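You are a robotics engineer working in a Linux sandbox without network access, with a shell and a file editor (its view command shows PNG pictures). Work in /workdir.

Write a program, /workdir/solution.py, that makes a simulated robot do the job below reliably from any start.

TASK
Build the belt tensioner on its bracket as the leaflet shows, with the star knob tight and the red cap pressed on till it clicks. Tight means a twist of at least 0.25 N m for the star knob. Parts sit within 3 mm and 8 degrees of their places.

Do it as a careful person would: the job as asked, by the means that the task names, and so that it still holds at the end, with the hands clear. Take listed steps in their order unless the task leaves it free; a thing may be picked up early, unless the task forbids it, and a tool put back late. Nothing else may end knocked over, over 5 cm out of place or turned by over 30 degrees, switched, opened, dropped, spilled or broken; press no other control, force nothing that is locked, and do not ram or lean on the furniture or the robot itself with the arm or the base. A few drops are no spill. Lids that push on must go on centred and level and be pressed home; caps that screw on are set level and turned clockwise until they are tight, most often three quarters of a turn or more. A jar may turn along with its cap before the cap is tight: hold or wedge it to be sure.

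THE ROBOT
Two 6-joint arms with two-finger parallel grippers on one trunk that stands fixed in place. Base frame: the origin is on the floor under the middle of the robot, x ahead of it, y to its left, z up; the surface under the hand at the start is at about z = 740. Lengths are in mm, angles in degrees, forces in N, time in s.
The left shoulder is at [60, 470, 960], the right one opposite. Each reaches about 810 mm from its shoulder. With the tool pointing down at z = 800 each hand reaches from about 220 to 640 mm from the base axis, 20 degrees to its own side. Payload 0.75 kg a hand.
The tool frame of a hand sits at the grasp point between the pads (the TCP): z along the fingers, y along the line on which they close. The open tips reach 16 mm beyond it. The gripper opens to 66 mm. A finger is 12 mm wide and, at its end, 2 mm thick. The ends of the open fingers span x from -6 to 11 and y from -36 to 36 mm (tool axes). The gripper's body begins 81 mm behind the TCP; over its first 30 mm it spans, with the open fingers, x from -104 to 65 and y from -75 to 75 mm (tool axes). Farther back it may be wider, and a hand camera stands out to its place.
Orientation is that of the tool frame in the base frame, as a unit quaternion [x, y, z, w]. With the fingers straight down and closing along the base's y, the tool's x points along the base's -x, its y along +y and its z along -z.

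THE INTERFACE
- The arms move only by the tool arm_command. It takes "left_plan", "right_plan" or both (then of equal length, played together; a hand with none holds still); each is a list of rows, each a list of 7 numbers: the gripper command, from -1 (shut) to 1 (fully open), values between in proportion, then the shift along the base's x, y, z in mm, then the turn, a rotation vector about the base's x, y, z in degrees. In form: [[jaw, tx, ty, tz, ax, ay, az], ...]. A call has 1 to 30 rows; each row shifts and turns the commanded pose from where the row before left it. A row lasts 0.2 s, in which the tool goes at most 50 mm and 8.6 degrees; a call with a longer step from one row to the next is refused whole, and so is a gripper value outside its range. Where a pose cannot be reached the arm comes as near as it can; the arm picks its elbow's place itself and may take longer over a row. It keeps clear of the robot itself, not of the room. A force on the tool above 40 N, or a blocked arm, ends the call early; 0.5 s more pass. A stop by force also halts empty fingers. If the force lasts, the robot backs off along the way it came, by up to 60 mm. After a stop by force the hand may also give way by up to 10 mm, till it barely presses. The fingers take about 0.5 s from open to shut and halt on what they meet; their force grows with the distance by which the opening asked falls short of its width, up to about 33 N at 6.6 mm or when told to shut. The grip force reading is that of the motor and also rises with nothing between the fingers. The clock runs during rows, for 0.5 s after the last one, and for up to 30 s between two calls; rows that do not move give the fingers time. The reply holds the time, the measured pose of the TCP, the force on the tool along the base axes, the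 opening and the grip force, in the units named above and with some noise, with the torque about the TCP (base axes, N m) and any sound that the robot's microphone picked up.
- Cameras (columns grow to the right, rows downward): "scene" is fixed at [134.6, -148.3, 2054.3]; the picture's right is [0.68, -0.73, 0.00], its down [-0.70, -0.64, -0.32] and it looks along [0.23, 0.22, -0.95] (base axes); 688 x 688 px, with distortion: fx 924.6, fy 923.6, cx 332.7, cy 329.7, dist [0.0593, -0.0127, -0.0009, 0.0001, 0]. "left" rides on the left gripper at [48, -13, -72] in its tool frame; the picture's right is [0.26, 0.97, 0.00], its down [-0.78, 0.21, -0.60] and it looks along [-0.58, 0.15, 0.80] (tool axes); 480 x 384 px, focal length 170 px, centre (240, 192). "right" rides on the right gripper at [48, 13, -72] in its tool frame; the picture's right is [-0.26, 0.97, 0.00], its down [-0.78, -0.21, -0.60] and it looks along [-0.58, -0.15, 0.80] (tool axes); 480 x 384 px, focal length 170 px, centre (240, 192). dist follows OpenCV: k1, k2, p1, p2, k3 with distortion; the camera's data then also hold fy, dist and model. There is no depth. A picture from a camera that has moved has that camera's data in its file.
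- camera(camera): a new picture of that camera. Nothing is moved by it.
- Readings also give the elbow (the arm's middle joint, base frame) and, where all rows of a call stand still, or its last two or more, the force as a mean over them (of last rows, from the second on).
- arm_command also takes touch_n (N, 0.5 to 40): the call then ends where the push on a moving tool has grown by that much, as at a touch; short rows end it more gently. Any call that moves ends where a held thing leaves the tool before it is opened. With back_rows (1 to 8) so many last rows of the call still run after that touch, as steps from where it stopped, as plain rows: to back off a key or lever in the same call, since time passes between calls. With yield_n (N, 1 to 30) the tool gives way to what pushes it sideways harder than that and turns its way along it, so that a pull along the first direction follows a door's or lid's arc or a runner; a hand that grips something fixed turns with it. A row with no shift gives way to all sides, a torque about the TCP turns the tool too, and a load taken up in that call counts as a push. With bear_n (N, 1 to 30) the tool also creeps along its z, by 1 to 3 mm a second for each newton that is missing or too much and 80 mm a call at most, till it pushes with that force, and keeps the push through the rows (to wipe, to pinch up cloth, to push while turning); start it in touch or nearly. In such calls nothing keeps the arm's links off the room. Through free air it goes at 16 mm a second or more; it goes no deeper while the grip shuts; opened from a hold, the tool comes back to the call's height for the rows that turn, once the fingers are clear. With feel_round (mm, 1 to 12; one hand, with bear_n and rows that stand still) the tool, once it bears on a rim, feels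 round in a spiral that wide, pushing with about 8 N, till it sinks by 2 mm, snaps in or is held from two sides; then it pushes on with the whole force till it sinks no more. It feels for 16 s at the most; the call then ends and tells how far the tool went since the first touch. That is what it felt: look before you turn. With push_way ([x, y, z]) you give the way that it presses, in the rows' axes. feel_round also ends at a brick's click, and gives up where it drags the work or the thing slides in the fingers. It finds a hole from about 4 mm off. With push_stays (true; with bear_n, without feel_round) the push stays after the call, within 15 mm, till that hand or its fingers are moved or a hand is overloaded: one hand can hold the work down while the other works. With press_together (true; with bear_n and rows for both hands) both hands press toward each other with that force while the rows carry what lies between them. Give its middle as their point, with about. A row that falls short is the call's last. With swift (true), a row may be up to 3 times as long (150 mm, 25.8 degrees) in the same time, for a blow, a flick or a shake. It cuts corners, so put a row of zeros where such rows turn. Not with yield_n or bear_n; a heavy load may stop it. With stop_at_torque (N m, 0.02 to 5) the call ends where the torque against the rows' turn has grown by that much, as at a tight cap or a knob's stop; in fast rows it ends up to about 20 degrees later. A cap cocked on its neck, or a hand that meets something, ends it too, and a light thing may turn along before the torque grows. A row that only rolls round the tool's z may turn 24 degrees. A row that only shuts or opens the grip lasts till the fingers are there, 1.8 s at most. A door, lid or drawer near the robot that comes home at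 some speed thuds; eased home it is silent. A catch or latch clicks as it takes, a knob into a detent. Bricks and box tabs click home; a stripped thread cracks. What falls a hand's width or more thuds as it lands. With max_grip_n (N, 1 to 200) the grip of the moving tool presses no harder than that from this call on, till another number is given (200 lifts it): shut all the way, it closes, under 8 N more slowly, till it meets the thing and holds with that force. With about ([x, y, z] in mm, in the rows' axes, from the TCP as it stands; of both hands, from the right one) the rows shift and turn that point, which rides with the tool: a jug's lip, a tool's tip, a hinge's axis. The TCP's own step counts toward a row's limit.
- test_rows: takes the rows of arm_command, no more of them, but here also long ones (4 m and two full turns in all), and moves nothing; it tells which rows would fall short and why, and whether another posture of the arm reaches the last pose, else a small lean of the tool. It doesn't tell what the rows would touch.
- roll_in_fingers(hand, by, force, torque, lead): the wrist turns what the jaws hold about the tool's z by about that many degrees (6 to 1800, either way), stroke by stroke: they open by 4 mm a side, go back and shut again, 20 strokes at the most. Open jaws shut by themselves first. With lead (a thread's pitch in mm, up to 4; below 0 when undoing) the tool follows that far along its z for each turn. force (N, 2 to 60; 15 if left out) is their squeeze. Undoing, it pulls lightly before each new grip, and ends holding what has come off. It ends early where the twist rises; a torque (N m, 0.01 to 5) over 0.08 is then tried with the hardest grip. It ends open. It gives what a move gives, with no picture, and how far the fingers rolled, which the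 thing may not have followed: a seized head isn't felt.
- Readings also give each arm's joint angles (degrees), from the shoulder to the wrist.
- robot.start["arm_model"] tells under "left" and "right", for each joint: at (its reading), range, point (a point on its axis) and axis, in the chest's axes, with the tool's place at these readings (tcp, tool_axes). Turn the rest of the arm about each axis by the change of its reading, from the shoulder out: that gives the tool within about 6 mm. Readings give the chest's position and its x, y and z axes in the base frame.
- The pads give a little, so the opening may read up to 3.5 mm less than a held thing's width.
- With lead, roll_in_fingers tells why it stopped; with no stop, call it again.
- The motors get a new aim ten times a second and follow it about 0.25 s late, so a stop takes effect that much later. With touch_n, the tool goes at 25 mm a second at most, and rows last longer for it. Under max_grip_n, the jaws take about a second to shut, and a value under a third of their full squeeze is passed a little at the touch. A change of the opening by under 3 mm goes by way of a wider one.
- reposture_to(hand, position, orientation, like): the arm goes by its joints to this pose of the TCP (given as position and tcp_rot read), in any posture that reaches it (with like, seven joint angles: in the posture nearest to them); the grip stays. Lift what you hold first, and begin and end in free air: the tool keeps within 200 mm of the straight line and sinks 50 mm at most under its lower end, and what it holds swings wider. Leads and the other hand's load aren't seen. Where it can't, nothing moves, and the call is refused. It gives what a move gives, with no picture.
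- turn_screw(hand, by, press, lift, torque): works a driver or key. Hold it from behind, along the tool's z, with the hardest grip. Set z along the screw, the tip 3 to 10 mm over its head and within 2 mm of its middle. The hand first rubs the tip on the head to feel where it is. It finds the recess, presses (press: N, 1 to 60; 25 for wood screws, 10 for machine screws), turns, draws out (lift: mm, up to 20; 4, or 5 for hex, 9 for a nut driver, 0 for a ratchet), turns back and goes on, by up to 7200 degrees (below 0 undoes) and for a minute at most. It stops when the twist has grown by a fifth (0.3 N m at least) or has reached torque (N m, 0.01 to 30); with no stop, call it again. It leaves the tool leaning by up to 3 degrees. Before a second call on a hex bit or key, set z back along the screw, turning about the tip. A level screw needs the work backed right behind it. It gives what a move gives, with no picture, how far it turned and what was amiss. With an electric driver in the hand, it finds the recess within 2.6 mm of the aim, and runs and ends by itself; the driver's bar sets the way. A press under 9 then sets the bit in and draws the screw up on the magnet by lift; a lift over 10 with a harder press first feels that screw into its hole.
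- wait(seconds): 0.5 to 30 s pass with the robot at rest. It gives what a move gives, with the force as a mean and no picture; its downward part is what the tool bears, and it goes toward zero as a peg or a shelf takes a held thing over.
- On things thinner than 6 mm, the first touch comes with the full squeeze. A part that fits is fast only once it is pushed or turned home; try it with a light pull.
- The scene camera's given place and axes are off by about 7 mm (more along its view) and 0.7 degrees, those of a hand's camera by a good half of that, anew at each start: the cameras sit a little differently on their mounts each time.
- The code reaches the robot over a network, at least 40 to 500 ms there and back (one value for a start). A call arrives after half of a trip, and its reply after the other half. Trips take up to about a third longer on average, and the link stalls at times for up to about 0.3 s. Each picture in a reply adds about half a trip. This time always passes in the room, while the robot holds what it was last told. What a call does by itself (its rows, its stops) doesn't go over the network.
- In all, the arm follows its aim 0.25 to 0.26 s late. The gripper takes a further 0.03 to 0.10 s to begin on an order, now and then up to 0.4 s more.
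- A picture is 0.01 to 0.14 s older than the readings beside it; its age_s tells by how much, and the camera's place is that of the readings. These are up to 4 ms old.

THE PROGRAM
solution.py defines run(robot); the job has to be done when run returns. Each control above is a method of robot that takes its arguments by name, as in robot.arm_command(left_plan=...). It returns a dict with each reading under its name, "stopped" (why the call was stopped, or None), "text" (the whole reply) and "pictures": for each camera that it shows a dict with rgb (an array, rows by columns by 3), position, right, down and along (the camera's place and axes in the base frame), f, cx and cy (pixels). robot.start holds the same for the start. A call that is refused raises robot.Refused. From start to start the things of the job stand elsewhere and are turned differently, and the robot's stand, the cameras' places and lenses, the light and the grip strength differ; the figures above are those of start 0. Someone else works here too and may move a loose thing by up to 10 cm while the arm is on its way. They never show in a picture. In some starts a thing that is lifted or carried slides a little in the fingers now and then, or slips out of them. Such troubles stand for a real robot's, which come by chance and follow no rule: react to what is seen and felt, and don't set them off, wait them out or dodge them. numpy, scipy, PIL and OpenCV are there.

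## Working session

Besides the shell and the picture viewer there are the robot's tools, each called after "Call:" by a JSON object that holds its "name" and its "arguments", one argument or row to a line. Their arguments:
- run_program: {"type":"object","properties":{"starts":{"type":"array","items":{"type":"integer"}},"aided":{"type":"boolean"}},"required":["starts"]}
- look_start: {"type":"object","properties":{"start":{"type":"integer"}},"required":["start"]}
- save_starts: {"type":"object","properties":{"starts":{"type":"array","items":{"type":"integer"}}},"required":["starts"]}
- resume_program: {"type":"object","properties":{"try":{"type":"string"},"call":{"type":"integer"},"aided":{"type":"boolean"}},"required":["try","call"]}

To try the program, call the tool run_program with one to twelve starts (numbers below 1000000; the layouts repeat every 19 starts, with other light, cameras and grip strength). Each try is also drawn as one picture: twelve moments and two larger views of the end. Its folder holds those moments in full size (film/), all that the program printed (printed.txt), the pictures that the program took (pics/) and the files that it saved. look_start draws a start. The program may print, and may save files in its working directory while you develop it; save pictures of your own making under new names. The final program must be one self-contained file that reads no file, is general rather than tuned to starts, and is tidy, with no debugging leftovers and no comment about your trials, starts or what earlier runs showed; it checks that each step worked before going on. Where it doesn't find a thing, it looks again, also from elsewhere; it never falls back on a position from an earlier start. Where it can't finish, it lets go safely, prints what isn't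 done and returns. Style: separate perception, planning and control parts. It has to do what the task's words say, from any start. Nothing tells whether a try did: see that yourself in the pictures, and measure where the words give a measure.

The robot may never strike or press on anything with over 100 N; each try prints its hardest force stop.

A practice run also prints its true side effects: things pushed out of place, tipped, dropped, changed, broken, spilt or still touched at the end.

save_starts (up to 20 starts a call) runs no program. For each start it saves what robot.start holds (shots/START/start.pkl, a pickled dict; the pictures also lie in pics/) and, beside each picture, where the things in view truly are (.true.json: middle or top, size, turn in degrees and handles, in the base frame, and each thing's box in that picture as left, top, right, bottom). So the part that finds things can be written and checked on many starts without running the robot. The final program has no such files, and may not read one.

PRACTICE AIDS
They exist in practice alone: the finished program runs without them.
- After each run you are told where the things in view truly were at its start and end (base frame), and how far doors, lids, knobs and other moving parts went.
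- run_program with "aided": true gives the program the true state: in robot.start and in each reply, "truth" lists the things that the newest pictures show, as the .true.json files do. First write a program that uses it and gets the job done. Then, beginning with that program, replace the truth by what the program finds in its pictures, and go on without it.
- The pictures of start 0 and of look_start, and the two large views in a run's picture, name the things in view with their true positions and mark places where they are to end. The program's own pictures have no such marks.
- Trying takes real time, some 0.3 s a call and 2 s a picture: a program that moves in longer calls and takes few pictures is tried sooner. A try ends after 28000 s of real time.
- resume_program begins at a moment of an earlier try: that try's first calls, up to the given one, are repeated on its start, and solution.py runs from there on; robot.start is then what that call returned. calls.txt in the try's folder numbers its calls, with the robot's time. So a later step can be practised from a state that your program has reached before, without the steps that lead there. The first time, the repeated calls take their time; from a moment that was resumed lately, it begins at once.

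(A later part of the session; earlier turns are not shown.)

View /workdir/view/a.png

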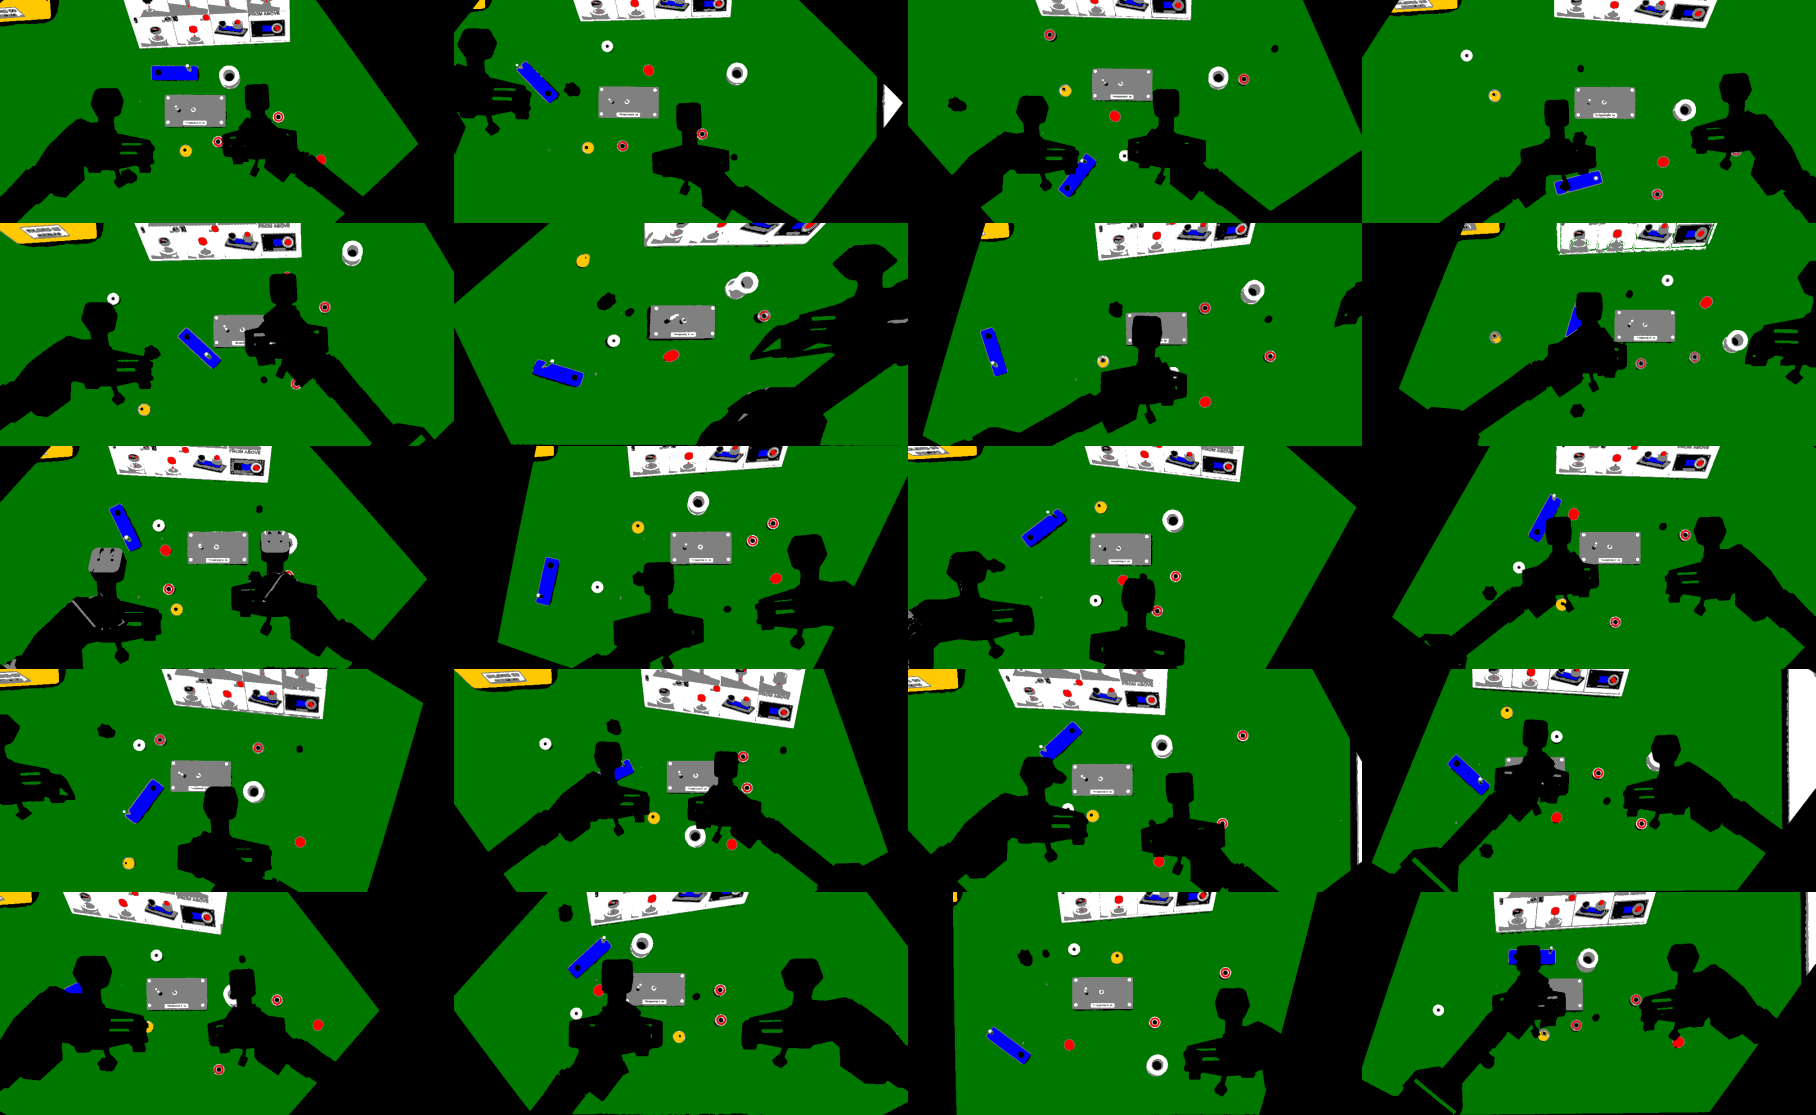

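```bash
cd /workdir && ls -R . | grep -v png | head -80 && wc -l src/* dev/*.py && cat src/00_header.py src/10_geometry.py src/20_things.py src/30_robot.py
```

```text
.:
dev
pics
runs
shots
solution.py
src
start0
view

./dev:
an1.py
an2.py
build.py
cal_bracket.py
cal_finger.py
cal_kin.py
fit0.py
poses.pkl
probe_lib.py
sol.py
test_scene.py
util.py

./pics:

./runs:
002_start5
003_start0
004_start0
004_start9
005_start1
006_start1
007_start2
007_start9
008_start9

./runs/002_start5:
pics

./runs/002_start5/pics:
000_left.json
000_right.json
000_scene.json

./runs/003_start0:
calls.txt
film
log.pkl
pics
printed.txt
solution.py

./runs/003_start0/film:

./runs/003_start0/pics:
000_left.json
000_right.json
000_scene.json
003_scene.json
029_left.json
032_left.json
036_left.json
037_scene.json

./runs/004_start0:
calls.txt
film
log.pkl
pics
printed.txt
solution.py

./runs/004_start0/film:

./runs/004_start0/pics:
000_left.json
000_right.json
000_scene.json
004_scene.json
   17 src/00_header.py
   72 src/10_geometry.py
   65 src/20_things.py
   68 src/30_robot.py
  169 src/40_pictures.py
   11 dev/an1.py
   22 dev/an2.py
    6 dev/build.py
   57 dev/cal_bracket.py
   50 dev/cal_finger.py
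   27 dev/cal_kin.py
   59 dev/fit0.py
   58 dev/probe_lib.py
  399 dev/sol.py
   17 dev/test_scene.py
   23 dev/util.py
 1120 total
"""Builds the belt tensioner on its bracket, in the order of the leaflet.

Perception finds the parts by colour and measures them by fitting their edges. Each hand
calibrates its joints and its camera on the bracket and on its own fingers.
Planning chooses the hand, the lean of the tool and paths that clear everything on the bench.
Control moves the soft, sticky arms and keeps track of where they have really got to.
The job picks, aligns, seats and checks each part, tightens the knob and presses the cap home.
"""

import itertools
import math
from dataclasses import dataclass, replace

import cv2
import numpy as np
from scipy import ndimage
from scipy.spatial.transform import Rotation
# =====================================================================================
# Geometry helpers (lengths in mm, angles in degrees, poses as 4 x 4 matrices)
# =====================================================================================

UP = np.array([0.0, 0.0, 1.0])


def turn(vector):
    return Rotation.from_rotvec(vector, degrees=True).as_matrix()


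def turn_vector(matrix):
    return Rotation.from_matrix(matrix[:3, :3]).as_rotvec(degrees=True)


def rot_y(angle):
    c, s = math.cos(math.radians(angle)), math.sin(math.radians(angle))
    return np.array([[c, 0.0, s], [0.0, 1.0, 0.0], [-s, 0.0, c]])


def rot_z(angle):
    c, s = math.cos(math.radians(angle)), math.sin(math.radians(angle))
    return np.array([[c, -s, 0.0], [s, c, 0.0], [0.0, 0.0, 1.0]])


def pose(position=(0, 0, 0), rotation=None):
    result = np.eye(4)
    result[:3, 3] = position
    if rotation is not None:
        result[:3, :3] = rotation
    return result


def inverse(frame):
    return pose(-frame[:3, :3].T @ frame[:3, 3], frame[:3, :3].T)


def apply(frame, points):
    return np.asarray(points, float) @ frame[:3, :3].T + frame[:3, 3]


def shifted(frame, shift):
    return pose(frame[:3, 3] + shift, frame[:3, :3])


def nudged(frame, step, pivot=None):
    """The frame shifted by step[:3] and turned by step[3:6] about the pivot, in outer axes."""
    pivot = frame[:3, 3] if pivot is None else pivot
    rotation = turn(step[3:6])
    return pose(pivot + step[:3] + rotation @ (frame[:3, 3] - pivot), rotation @ frame[:3, :3])


def difference(frame, other):
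    """The step that nudges other onto frame."""
    return np.r_[frame[:3, 3] - other[:3, 3], turn_vector(frame[:3, :3] @ other[:3, :3].T)]


def length(vector):
    return float(np.linalg.norm(vector))


def heading(vector):
    return math.degrees(math.atan2(vector[1], vector[0]))


def wrapped(angle, period=360.0):
    return (angle + period / 2) % period - period / 2


def lean_of(frame):
    """The angle between a frame's z axis and the vertical."""
    return math.degrees(math.acos(min(1.0, abs(frame[2, 2]))))
# =====================================================================================
# The things of the job
# =====================================================================================

BENCH = 740.0
WORK_AREA = (190.0, 810.0, -620.0, 640.0)  # x from, x to, y from, y to

# The bracket's frame lies on the bench under the stud, square to the robot.
PLATE_X, PLATE_Y, PLATE_TOP = (-45.0, 45.0), (-130.0, 40.0), 8.0
STUD_TOP, PIN_TOP, COLLAR_TOP = 41.8, 24.0, 13.5

# The tensioner arm's frame lies under its pivot hole, with x toward the axle.
ARM_X, ARM_THICKNESS, PIN_AT, AXLE_AT, ARM_YAW = (-19.0, 108.0), 12.0, 42.0, 90.0, -90.0


@dataclass(frozen=True)
class Kind:
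    """A kind of part. Its frame lies in the middle of its foot."""
    name: str
    radius: float
    height: float
    grip_width: float
    grip_height: float
    symmetry: float = 0.0  # the turn that maps it onto itself; 0 for a round part


BUSH = Kind("flanged bush", 16.0, 19.0, 20.0, 10.0)
ARM = Kind("tensioner arm", 17.0, 63.0, 34.0, 6.0, 360.0)
WASHER = Kind("clamp washer", 17.0, 8.0, 34.0, 4.0)
KNOB = Kind("star knob", 18.5, 23.0, 30.0, 17.0, 60.0)
SPACER = Kind("axle spacer", 9.5, 10.0, 19.0, 5.0)
BEARING = Kind("sealed bearing", 16.0, 10.0, 32.0, 5.0)
IDLER = Kind("flanged idler", 28.0, 30.0, 54.0, 22.0)
CAP = Kind("retaining cap", 13.0, 15.0, 26.0, 8.0)


@dataclass(eq=False)
class Part:
    kind: Kind
    frame: np.ndarray

    @property
    def position(self):
        return self.frame[:3, 3]

    @property
    def middle(self):
        return apply(self.frame, (PIN_AT if self.kind is ARM else 0.0, 0.0, 0.0))

    def cylinders(self):
        """Cylinders (x, y, radius, top) in the part's frame that together enclose it."""
        if self.kind is not ARM:
            return [(0.0, 0.0, self.kind.radius, self.kind.height)]
        bar = [(x, 0.0, 20.0, ARM_THICKNESS) for x in np.linspace(-6.0, 95.0, 6)]
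        return bar + [(AXLE_AT, 0.0, 6.0, ARM.height)]

    def hulls(self):
        """One set of points in the base frame for each of the enclosing cylinders."""
        return [apply(self.frame, cylinder_points(*cylinder)) for cylinder in self.cylinders()]


def cylinder_points(x, y, radius, top, count=12):
    angles = np.linspace(0.0, 2 * math.pi, count, endpoint=False)
    ring = np.c_[x + radius * np.cos(angles), y + radius * np.sin(angles), np.zeros(count)]
    return np.vstack([ring, ring + top * UP])
# =====================================================================================
# The robot's build
# =====================================================================================

UPPER_ARM, FOREARM, TOOL_LENGTH = np.array([59.55, 0.0, 300.0]), 300.0, 199.7
FULL_GAP = 66.0
PINCH = np.array([2.6, 0.0, 15.4])  # where the fingertips meet, in the tool frame

# Sections through a finger: z, x from, x to, inner and outer face beyond half the gap.
FINGER = np.array([(15.5, -2.0, 7.5, 0.0, 2.5), (8.0, -5.0, 9.5, 0.7, 6.0),
                   (0.0, -8.0, 11.0, 1.5, 9.5), (-12.0, -12.0, 14.0, 2.6, 15.0),
                   (-26.0, -17.0, 17.0, 4.0, 22.0), (-42.0, -23.0, 21.0, 5.5, 30.0),
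                   (-58.0, -28.0, 33.0, 5.0, 38.0), (-81.0, -28.0, 28.0, 0.0, 38.0)])
# Boxes (x, y and z spans) round the gripper's body, the hand camera and the block opposite.
HAND_BOXES = (((-38, 38), (-75, 75), (-110, -81)), ((38, 65), (-25, 25), (-90, -66)),
              ((-122, -60), (-25, 25), (-145, -100)))


def finger_sections(gap, side):
    """The corners of one finger's sections in the tool frame (sections x 4 x 3)."""
    return np.array([[(x, side * (gap / 2 + y), z) for x in (x0, x1) for y in (y0, y1)]
                     for z, x0, x1, y0, y1 in FINGER])


def box_points(spans, step=16.0):
    return np.array(list(itertools.product(
        *(np.linspace(low, high, int((high - low) / step) + 2) for low, high in spans[:2]), spans[2])))


BODY_POINTS = np.vstack([box_points(box) for box in HAND_BOXES])


def hand_points(gap):
    return np.vstack([finger_sections(gap, side).reshape(-1, 3) for side in (-1, 1)] + [BODY_POINTS])


class Linkage:
    """The nominal kinematics of one arm; the left arm mirrors the right one."""

    def __init__(self, shoulder):
        self.shoulder = np.asarray(shoulder, float)
        self.mirror = -1.0 if shoulder[1] > 0 else 1.0
        self.mount = pose((48.0, 12.8 * self.mirror, -72.3),
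                          rot_z(14.85 * self.mirror) @ rot_y(-36.65) @ rot_z(90.0))

    def tool(self, joints):
        waist = rot_z(self.mirror * joints[0])
        forearm = waist @ rot_y(joints[1] + joints[2])
        axes = forearm @ rot_z(self.mirror * joints[3]) @ rot_y(joints[4]) @ rot_z(self.mirror * joints[5])
        elbow = self.shoulder + waist @ rot_y(joints[1]) @ UPPER_ARM
        return pose(elbow + FOREARM * forearm[:, 2] + TOOL_LENGTH * axes[:, 2], axes)

    def joints(self, tool):
        """The elbow-up joint angles for a tool pose, or None where it is out of reach."""
        wrist = tool[:3, 3] - TOOL_LENGTH * tool[:3, 2] - self.shoulder
        upper = math.hypot(UPPER_ARM[0], UPPER_ARM[2])
        cosine = (wrist @ wrist - upper ** 2 - FOREARM ** 2) / (2 * upper * FOREARM)
        if abs(cosine) > 1:
            return None
        bend, crank = math.acos(cosine), math.atan2(UPPER_ARM[0], UPPER_ARM[2])
        shoulder = math.degrees(math.atan2(math.hypot(wrist[0], wrist[1]), wrist[2]) - crank
                                - math.atan2(FOREARM * math.sin(bend), upper + FOREARM * cosine))
        elbow = math.degrees(bend + crank)
        rest = (rot_z(heading(wrist)) @ rot_y(shoulder + elbow)).T @ tool[:3, :3]
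        return np.array([self.mirror * heading(wrist), shoulder, elbow,
                         self.mirror * heading(rest[:, 2]),
                         math.degrees(math.acos(max(-1.0, min(1.0, rest[2, 2])))),
                         self.mirror * heading((-rest[2, 0], rest[2, 1]))])
```

```bash
cd /workdir && cat src/40_pictures.py dev/fit0.py dev/build.py
```

```text
# =====================================================================================
# Perception: cameras, and finding things by colour
# =====================================================================================

LIGHT, GREEN, RED, BLUE, GOLD = range(5)
CHANNELS = np.array([(0.299, 0.587, 0.114), (-0.5, 1.0, -0.5), (1.0, -1.0, 0.0),
                     (-0.5, -0.5, 1.0), (1.0, 0.0, -1.0)], np.float32)
BENCH_COLOUR = np.array([125.0, 160.0, 130.0], np.float32)


@dataclass
class Camera:
    frame: np.ndarray
    focal: np.ndarray
    centre: np.ndarray
    distortion: np.ndarray = None

    @classmethod
    def of(cls, shot):
        axes = Rotation.from_matrix(np.array([shot["right"], shot["down"], shot["along"]]).T)
        return cls(pose(shot["position"], axes.as_matrix()),
                   np.array([shot["f"], shot.get("fy", shot["f"])]),
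                   np.array([shot["cx"], shot["cy"]]) - 0.5, shot.get("dist"))

    @property
    def eye(self):
        return self.frame[:3, 3]

    def depth(self, points):
        return (points - self.eye) @ self.frame[:3, 2]

    def project(self, points):
        local = (points - self.eye) @ self.frame[:3, :3]
        flat = local[..., :2] / np.maximum(local[..., 2:], 1.0)
        if self.distortion is not None:
            square = np.minimum((flat ** 2).sum(-1, keepdims=True), 1.5)
            flat = flat * (1 + self.distortion[0] * square + self.distortion[1] * square ** 2)
        return flat * self.focal + self.centre

    def slide(self, point, z):
        """The point moved along its line of sight to the height z."""
        return self.eye + (point - self.eye) * (z - self.eye[2]) / (point[2] - self.eye[2])


class Picture:
    def __init__(self, shot):
        self.rgb = np.asarray(shot["rgb"], np.float32)
        self.channels = [np.ascontiguousarray(self.rgb @ weights) for weights in CHANNELS]
        self.size = np.array(self.rgb.shape[1::-1])
        self.camera = Camera.of(shot)

    def cover(self, hulls, margin):
        """The mask of the pixels that convex sets of points hide, widened by a margin."""
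        mask = np.zeros(self.rgb.shape[:2], np.uint8)
        for points in hulls:
            points = points[self.camera.depth(points) > 5.0]
            if len(points) > 2:
                corners = np.clip(self.camera.project(points), -4000, 4000).round().astype(np.int32)
                cv2.fillConvexPoly(mask, cv2.convexHull(corners), 1)
        return cv2.dilate(mask, disc(margin)) > 0


def disc(radius):
    return cv2.getStructuringElement(cv2.MORPH_ELLIPSE, (2 * radius + 1, 2 * radius + 1))


@dataclass
class Patch:
    """A patch of one colour on the bench."""
    centre: np.ndarray
    sides: tuple
    yaw: float
    area: float
    cells: tuple
    on_bench: float  # the share of its surroundings that is bare bench or bracket


class PlanView:
    """A picture laid flat on the bench and sorted into the colours of the parts."""
    CELL, LEVEL = 1.25, BENCH + PLATE_TOP

    def __init__(self, picture, area=WORK_AREA, hidden=None):
        self.camera, self.corner = picture.camera, np.array([area[0], area[2]])
        x, y = np.meshgrid(np.arange(area[0], area[1], self.CELL),
                           np.arange(area[2], area[3], self.CELL), indexing="ij")
        self.points = np.dstack([x, y, np.full_like(x, self.LEVEL)])
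        pixels = self.camera.project(self.points).astype(np.float32)
        rgb = cv2.GaussianBlur(cv2.remap(picture.rgb, pixels, None, cv2.INTER_LINEAR), (0, 0), 0.6)
        shown = np.ones(picture.rgb.shape[:2], np.uint8) if hidden is None else (~hidden).astype(np.uint8)
        self.seen = cv2.remap(shown, pixels, None, cv2.INTER_NEAREST) > 0
        sample = picture.rgb[::4, ::4].reshape(-1, 3) if hidden is not None else rgb[self.seen][::7]
        greenish = sample[(sample @ CHANNELS[GREEN] > 0.1 * sample[:, 1]) & (sample[:, 1] > 95)]
        if len(greenish):
            rgb *= BENCH_COLOUR / np.median(greenish, axis=0)
        red, green, blue = cv2.split(rgb)
        self.light = rgb @ CHANNELS[LIGHT]
        self.red = self.seen & (red > 1.22 * green) & (green - blue < 0.2 * red) & (red > 90)
        self.gold = self.seen & (green - blue > 0.24 * red) & (red > 1.05 * green) & (red > 70)
        self.blue = self.seen & (blue > 1.6 * red) & (blue > 1.15 * green) & (blue > 70)
        self.dark = self.seen & (rgb.max(-1) < 100)
        self.green = self.seen & (green > 1.11 * red) & (green > 1.08 * blue) & ~self.dark
        self.grey = self.seen & ~(self.red | self.gold | self.blue | self.dark | self.green)
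        self.white = self.grey & (self.light > 180)
        self.ground = self.green.copy()

    def patches(self, mask, smallest, largest, opening=0):
        mask = ndimage.binary_fill_holes(cv2.morphologyEx(mask.astype(np.uint8), cv2.MORPH_CLOSE, disc(1)))
        labels, _ = ndimage.label(cv2.morphologyEx(mask.astype(np.uint8), cv2.MORPH_OPEN, disc(opening)))
        for number, box in enumerate(ndimage.find_objects(labels), 1):
            box = tuple(slice(max(0, span.start - 10), span.stop + 10) for span in box)
            inside = (labels[box] == number).astype(np.uint8)
            area = inside.sum() * self.CELL ** 2
            if not smallest <= area <= largest:
                continue
            round_it = (cv2.dilate(inside, disc(9)) > cv2.dilate(inside, disc(5))) & self.seen[box]
            cells = np.argwhere(inside) + (box[0].start, box[1].start)
            centre, (first, second), yaw = cv2.minAreaRect(cells.astype(np.float32))
            yield Patch(np.r_[self.corner + self.CELL * np.array(centre), self.LEVEL],
                        tuple(self.CELL * (side + 1) for side in sorted((first, second))),
                        yaw if first > second else yaw + 90.0, area, tuple(cells.T),
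                        self.ground[box][round_it].sum() / max(1, round_it.sum()))

    def bracket(self):
        """The bracket's frame, or None."""
        for patch in self.patches(self.grey, 12000, 20000, opening=25):
            if abs(patch.sides[0] - 91) < 9 and abs(patch.sides[1] - 172) < 12 and patch.on_bench > 0.4:
                return pose((patch.centre[0], patch.centre[1] - np.mean(PLATE_Y), BENCH))
        return None

    def parts(self, bracket):
        """The loose parts in view, those that stand out most clearly first."""
        x, y, _ = np.moveaxis(self.points - bracket[:3, 3], -1, 0)
        plate = (abs(x) < PLATE_X[1] + 3) & (y > PLATE_Y[0] - 3) & (y < PLATE_Y[1] + 3)
        self.ground = self.green | (plate & self.grey)
        white = self.white
        if (plate & self.grey).any():
            white = white & ~(plate & (self.light < 1.15 * np.median(self.light[plate & self.grey])))
        found = [(ARM, 10.0, patch) for patch in self.patches(self.blue, 2500, 9000)]
        found += [(BUSH, 6.0, patch) for patch in self.patches(self.gold, 350, 1800)]
        for patch in self.patches(self.red, 150, 1400):
            core = np.linalg.norm(self.points[patch.cells] - patch.centre, axis=1) < 6.0
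            solid = core.any() and self.red[patch.cells][core].mean() > 0.8
            found.append((CAP, 9.0, patch) if solid else (BEARING, 10.0, patch))
        for patch in self.patches(self.dark, 150, 2600, opening=3):
            found.append((KNOB, 17.0, patch) if patch.sides[0] > 28.5 else (SPACER, 5.0, patch))
        for patch in self.patches(white, 500, 7000, opening=6):
            if self.red[patch.cells].mean() < 0.08:
                found.append((IDLER, 25.0, patch) if patch.sides[0] > 46 else (WASHER, 8.0, patch))
        found.sort(key=lambda entry: -entry[2].on_bench)
        return [self._part(*entry) for entry in found if self._plausible(*entry)]

    def _plausible(self, kind, level, patch):
        scale = (self.camera.eye[2] - BENCH - level) / (self.camera.eye[2] - self.LEVEL)
        width = 27.0 if kind is BEARING else 2 * kind.radius
        span = ARM_X[1] - ARM_X[0] if kind is ARM else width
        return (patch.on_bench > 0.4 and -7 < scale * patch.sides[0] - width < 12
                and -0.2 * span < scale * patch.sides[1] - span < 22)

    def _part(self, kind, level, patch):
        frame = pose(np.r_[self.camera.slide(patch.centre, BENCH + level)[:2], BENCH], rot_z(patch.yaw))
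        if kind is not ARM:
            return Part(kind, frame)

        def darkness(candidate):
            hole = self.camera.slide(candidate[:3, 3] + ARM_THICKNESS * UP, self.LEVEL)
            return -self.light[np.linalg.norm(self.points - hole, axis=-1) < 8.0].sum()

        ways = [frame @ pose(rotation=rot_z(yaw)) @ pose((-np.mean(ARM_X), 0, 0)) for yaw in (0, 180)]
        return Part(kind, max(ways, key=darkness))
import math, numpy as np, cv2, pickle
from scipy.spatial.transform import Rotation
exec(open('/workdir/src/10_geometry.py').read())
LIGHT,GREEN,RED,BLUE,GOLD=range(5)
def mount(h):
    s=-1 if h=='left' else 1
    return pose((48,12.8*s,-72.3),rot_z(14.85*s)@rot_y(-36.65)@rot_z(90))
def tcp(o,h): return pose(o[h+'_position'],Rotation.from_quat(o[h+'_tcp_rot']).as_matrix())
class Pic:
    def __init__(s,p):
        s.rgb=p['rgb']; a=p['rgb'].astype(np.float32); r,g,b=a[...,0],a[...,1],a[...,2]
        s.ch=[.299*r+.587*g+.114*b,g-(r+b)/2,r-g,b-(r+g)/2,r-b]; s.f=p['f']; s.c=np.array([p['cx'],p['cy']])-.5
    def project(s,P): return P[...,:2]/np.maximum(P[...,2:],1)*s.f+s.c
    def sample(s,k,uv): return cv2.remap(s.ch[k],uv[...,0].astype(np.float32),uv[...,1].astype(np.float32),cv2.INTER_CUBIC,borderMode=cv2.BORDER_REPLICATE)
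def line(a,b,across,ch,n):
    a,b=np.array(a,float),np.array(b,float); t=(np.arange(n)[:,None]+.5)/n
    return np.c_[a+(b-a)*t,np.tile((b-a)/length(b-a),(n,1)),np.tile(across,(n,1)),np.full(n,ch)]
def circle(c,r,ch,sign,n):
    a=np.arange(n)*2*np.pi/n; u=np.c_[np.cos(a),np.sin(a),0*a]
    return np.c_[c+r*u,np.cross(UP,u),sign*u,np.full(n,ch)]
def place(pic,T,E):
    P=apply(T,E[:,:3]); uv=pic.project(P); t=pic.project(P+.1*E[:,3:6]@T[:3,:3].T)-uv; a=pic.project(P+.1*E[:,6:9]@T[:3,:3].T)-uv
    t/=np.linalg.norm(t,axis=1)[:,None]+1e-9; n=np.c_[t[:,1],-t[:,0]]; n*=np.sign((n*a).sum(1))[:,None]
    return uv,t,n,(P[:,2]>10)&(uv>4).all(1)&(uv<[475,379]).all(1)
def search(pic,uv,t,n,ch,reach,thr=(8,2.5,4,4,4)):
    d=np.arange(-reach-2,reach+2.01,.5); prof=np.zeros((len(uv),len(d)))
    for k in np.unique(ch).astype(int):
        m=ch==k
        for w in(-1,0,1): prof[m]+=pic.sample(k,uv[m,None]+w*t[m,None]+d[None,:,None]*n[m,None])/3
    g=(prof[:,4:]-prof[:,:-4]+prof[:,3:-1]-prof[:,1:-3])/3; d=d[2:-2]
    pk=(g[:,1:-1]>=g[:,:-2])&(g[:,1:-1]>g[:,2:]); sc=np.where(pk,g[:,1:-1]*np.exp(-.5*(d[1:-1]/reach)**2),0)
    i=sc.argmax(1)+1; r=np.arange(len(uv)); a,b,c=g[r,i-1],g[r,i],g[r,i+1]
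    off=d[i]+.25*(a-c)/np.minimum(a-2*b+c,-1e-6)
    return off,(b>np.array(thr)[ch.astype(int)])&(sc.max(1)>0)
def draw(pic,uv,ok=None,z=3,box=None):
    im=cv2.resize(pic.rgb[:,:,::-1],None,fx=z,fy=z,interpolation=cv2.INTER_CUBIC)
    for i,p in enumerate(uv):
        if abs(p).max()<2000: cv2.circle(im,tuple(int(v) for v in np.round(((p+.5)*z-.5))),1,(255,0,255) if ok is None or ok[i] else (0,0,0),-1)
    return im if box is None else im[box[1]*z:box[3]*z,box[0]*z:box[2]*z]
def coarse(pic,T,E,mask,span):
    uv,t,n,v=place(pic,T,E); S=np.zeros((2*span+1,2*span+1)); G={}
    for k in np.unique(E[:,9]).astype(int):
        b=cv2.GaussianBlur(pic.ch[k],(0,0),1.5); gy,gx=np.gradient(b); m=np.hypot(gx,gy)+(5 if k==0 else 2)
        G[k]=[np.pad(g/m*~mask,span) for g in (gx,gy)]
    for (u,w),nn,k in zip(np.round(uv[v]).astype(int),n[v],E[v,9].astype(int)):
        S+=np.maximum(0,nn[0]*G[k][0][w:w+2*span+1,u:u+2*span+1]+nn[1]*G[k][1][w:w+2*span+1,u:u+2*span+1])**2
    j,i=np.unravel_index(S.argmax(),S.shape); return S.max(),np.array([i-span,j-span])
def fit(pic,T,model,mask,sig,reaches=(6,4,3,2,2)):
    x=np.zeros(6)
    for reach in reaches:
        Tx=nudged(T,x); E=model(inverse(Tx)[:3,3]); uv,t,n,v=place(pic,Tx,E)
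        iu=np.clip(np.round(uv).astype(int),0,[479,383]); v&=~mask[iu[:,1],iu[:,0]]; v&=E[:,9]>=0
        off,ok=search(pic,uv,t,n,np.maximum(E[:,9],0),reach); ok&=v; tgt=uv+off[:,None]*n
        f=lambda x:((pic.project(apply(nudged(T,x),E[:,:3]))-tgt)*n).sum(1)[ok]
        J=np.array([(f(x+e*1e-3)-f(x))/1e-3 for e in np.eye(6)]).T
        for it in range(4):
            r=f(x); w=1/(1+(r/(reach*.2))**2)/.25
            x=x-np.linalg.solve(J.T@(J*w[:,None])+np.diag(1/sig**2),J.T@(w*r)+x/sig**2)
    return nudged(T,x),tgt,n,ok,f(x)
import glob,sys
def source(): return '\n\n'.join(open(f).read() for f in sorted(glob.glob('/workdir/src/*.py')))
if __name__=='__main__':
    s=source(); open('/workdir/dev/sol.py','w').write(s)
    for extra in sys.argv[1:]: s+='\n\n'+open(extra).read()
    open('/workdir/solution.py','w').write(s)
```

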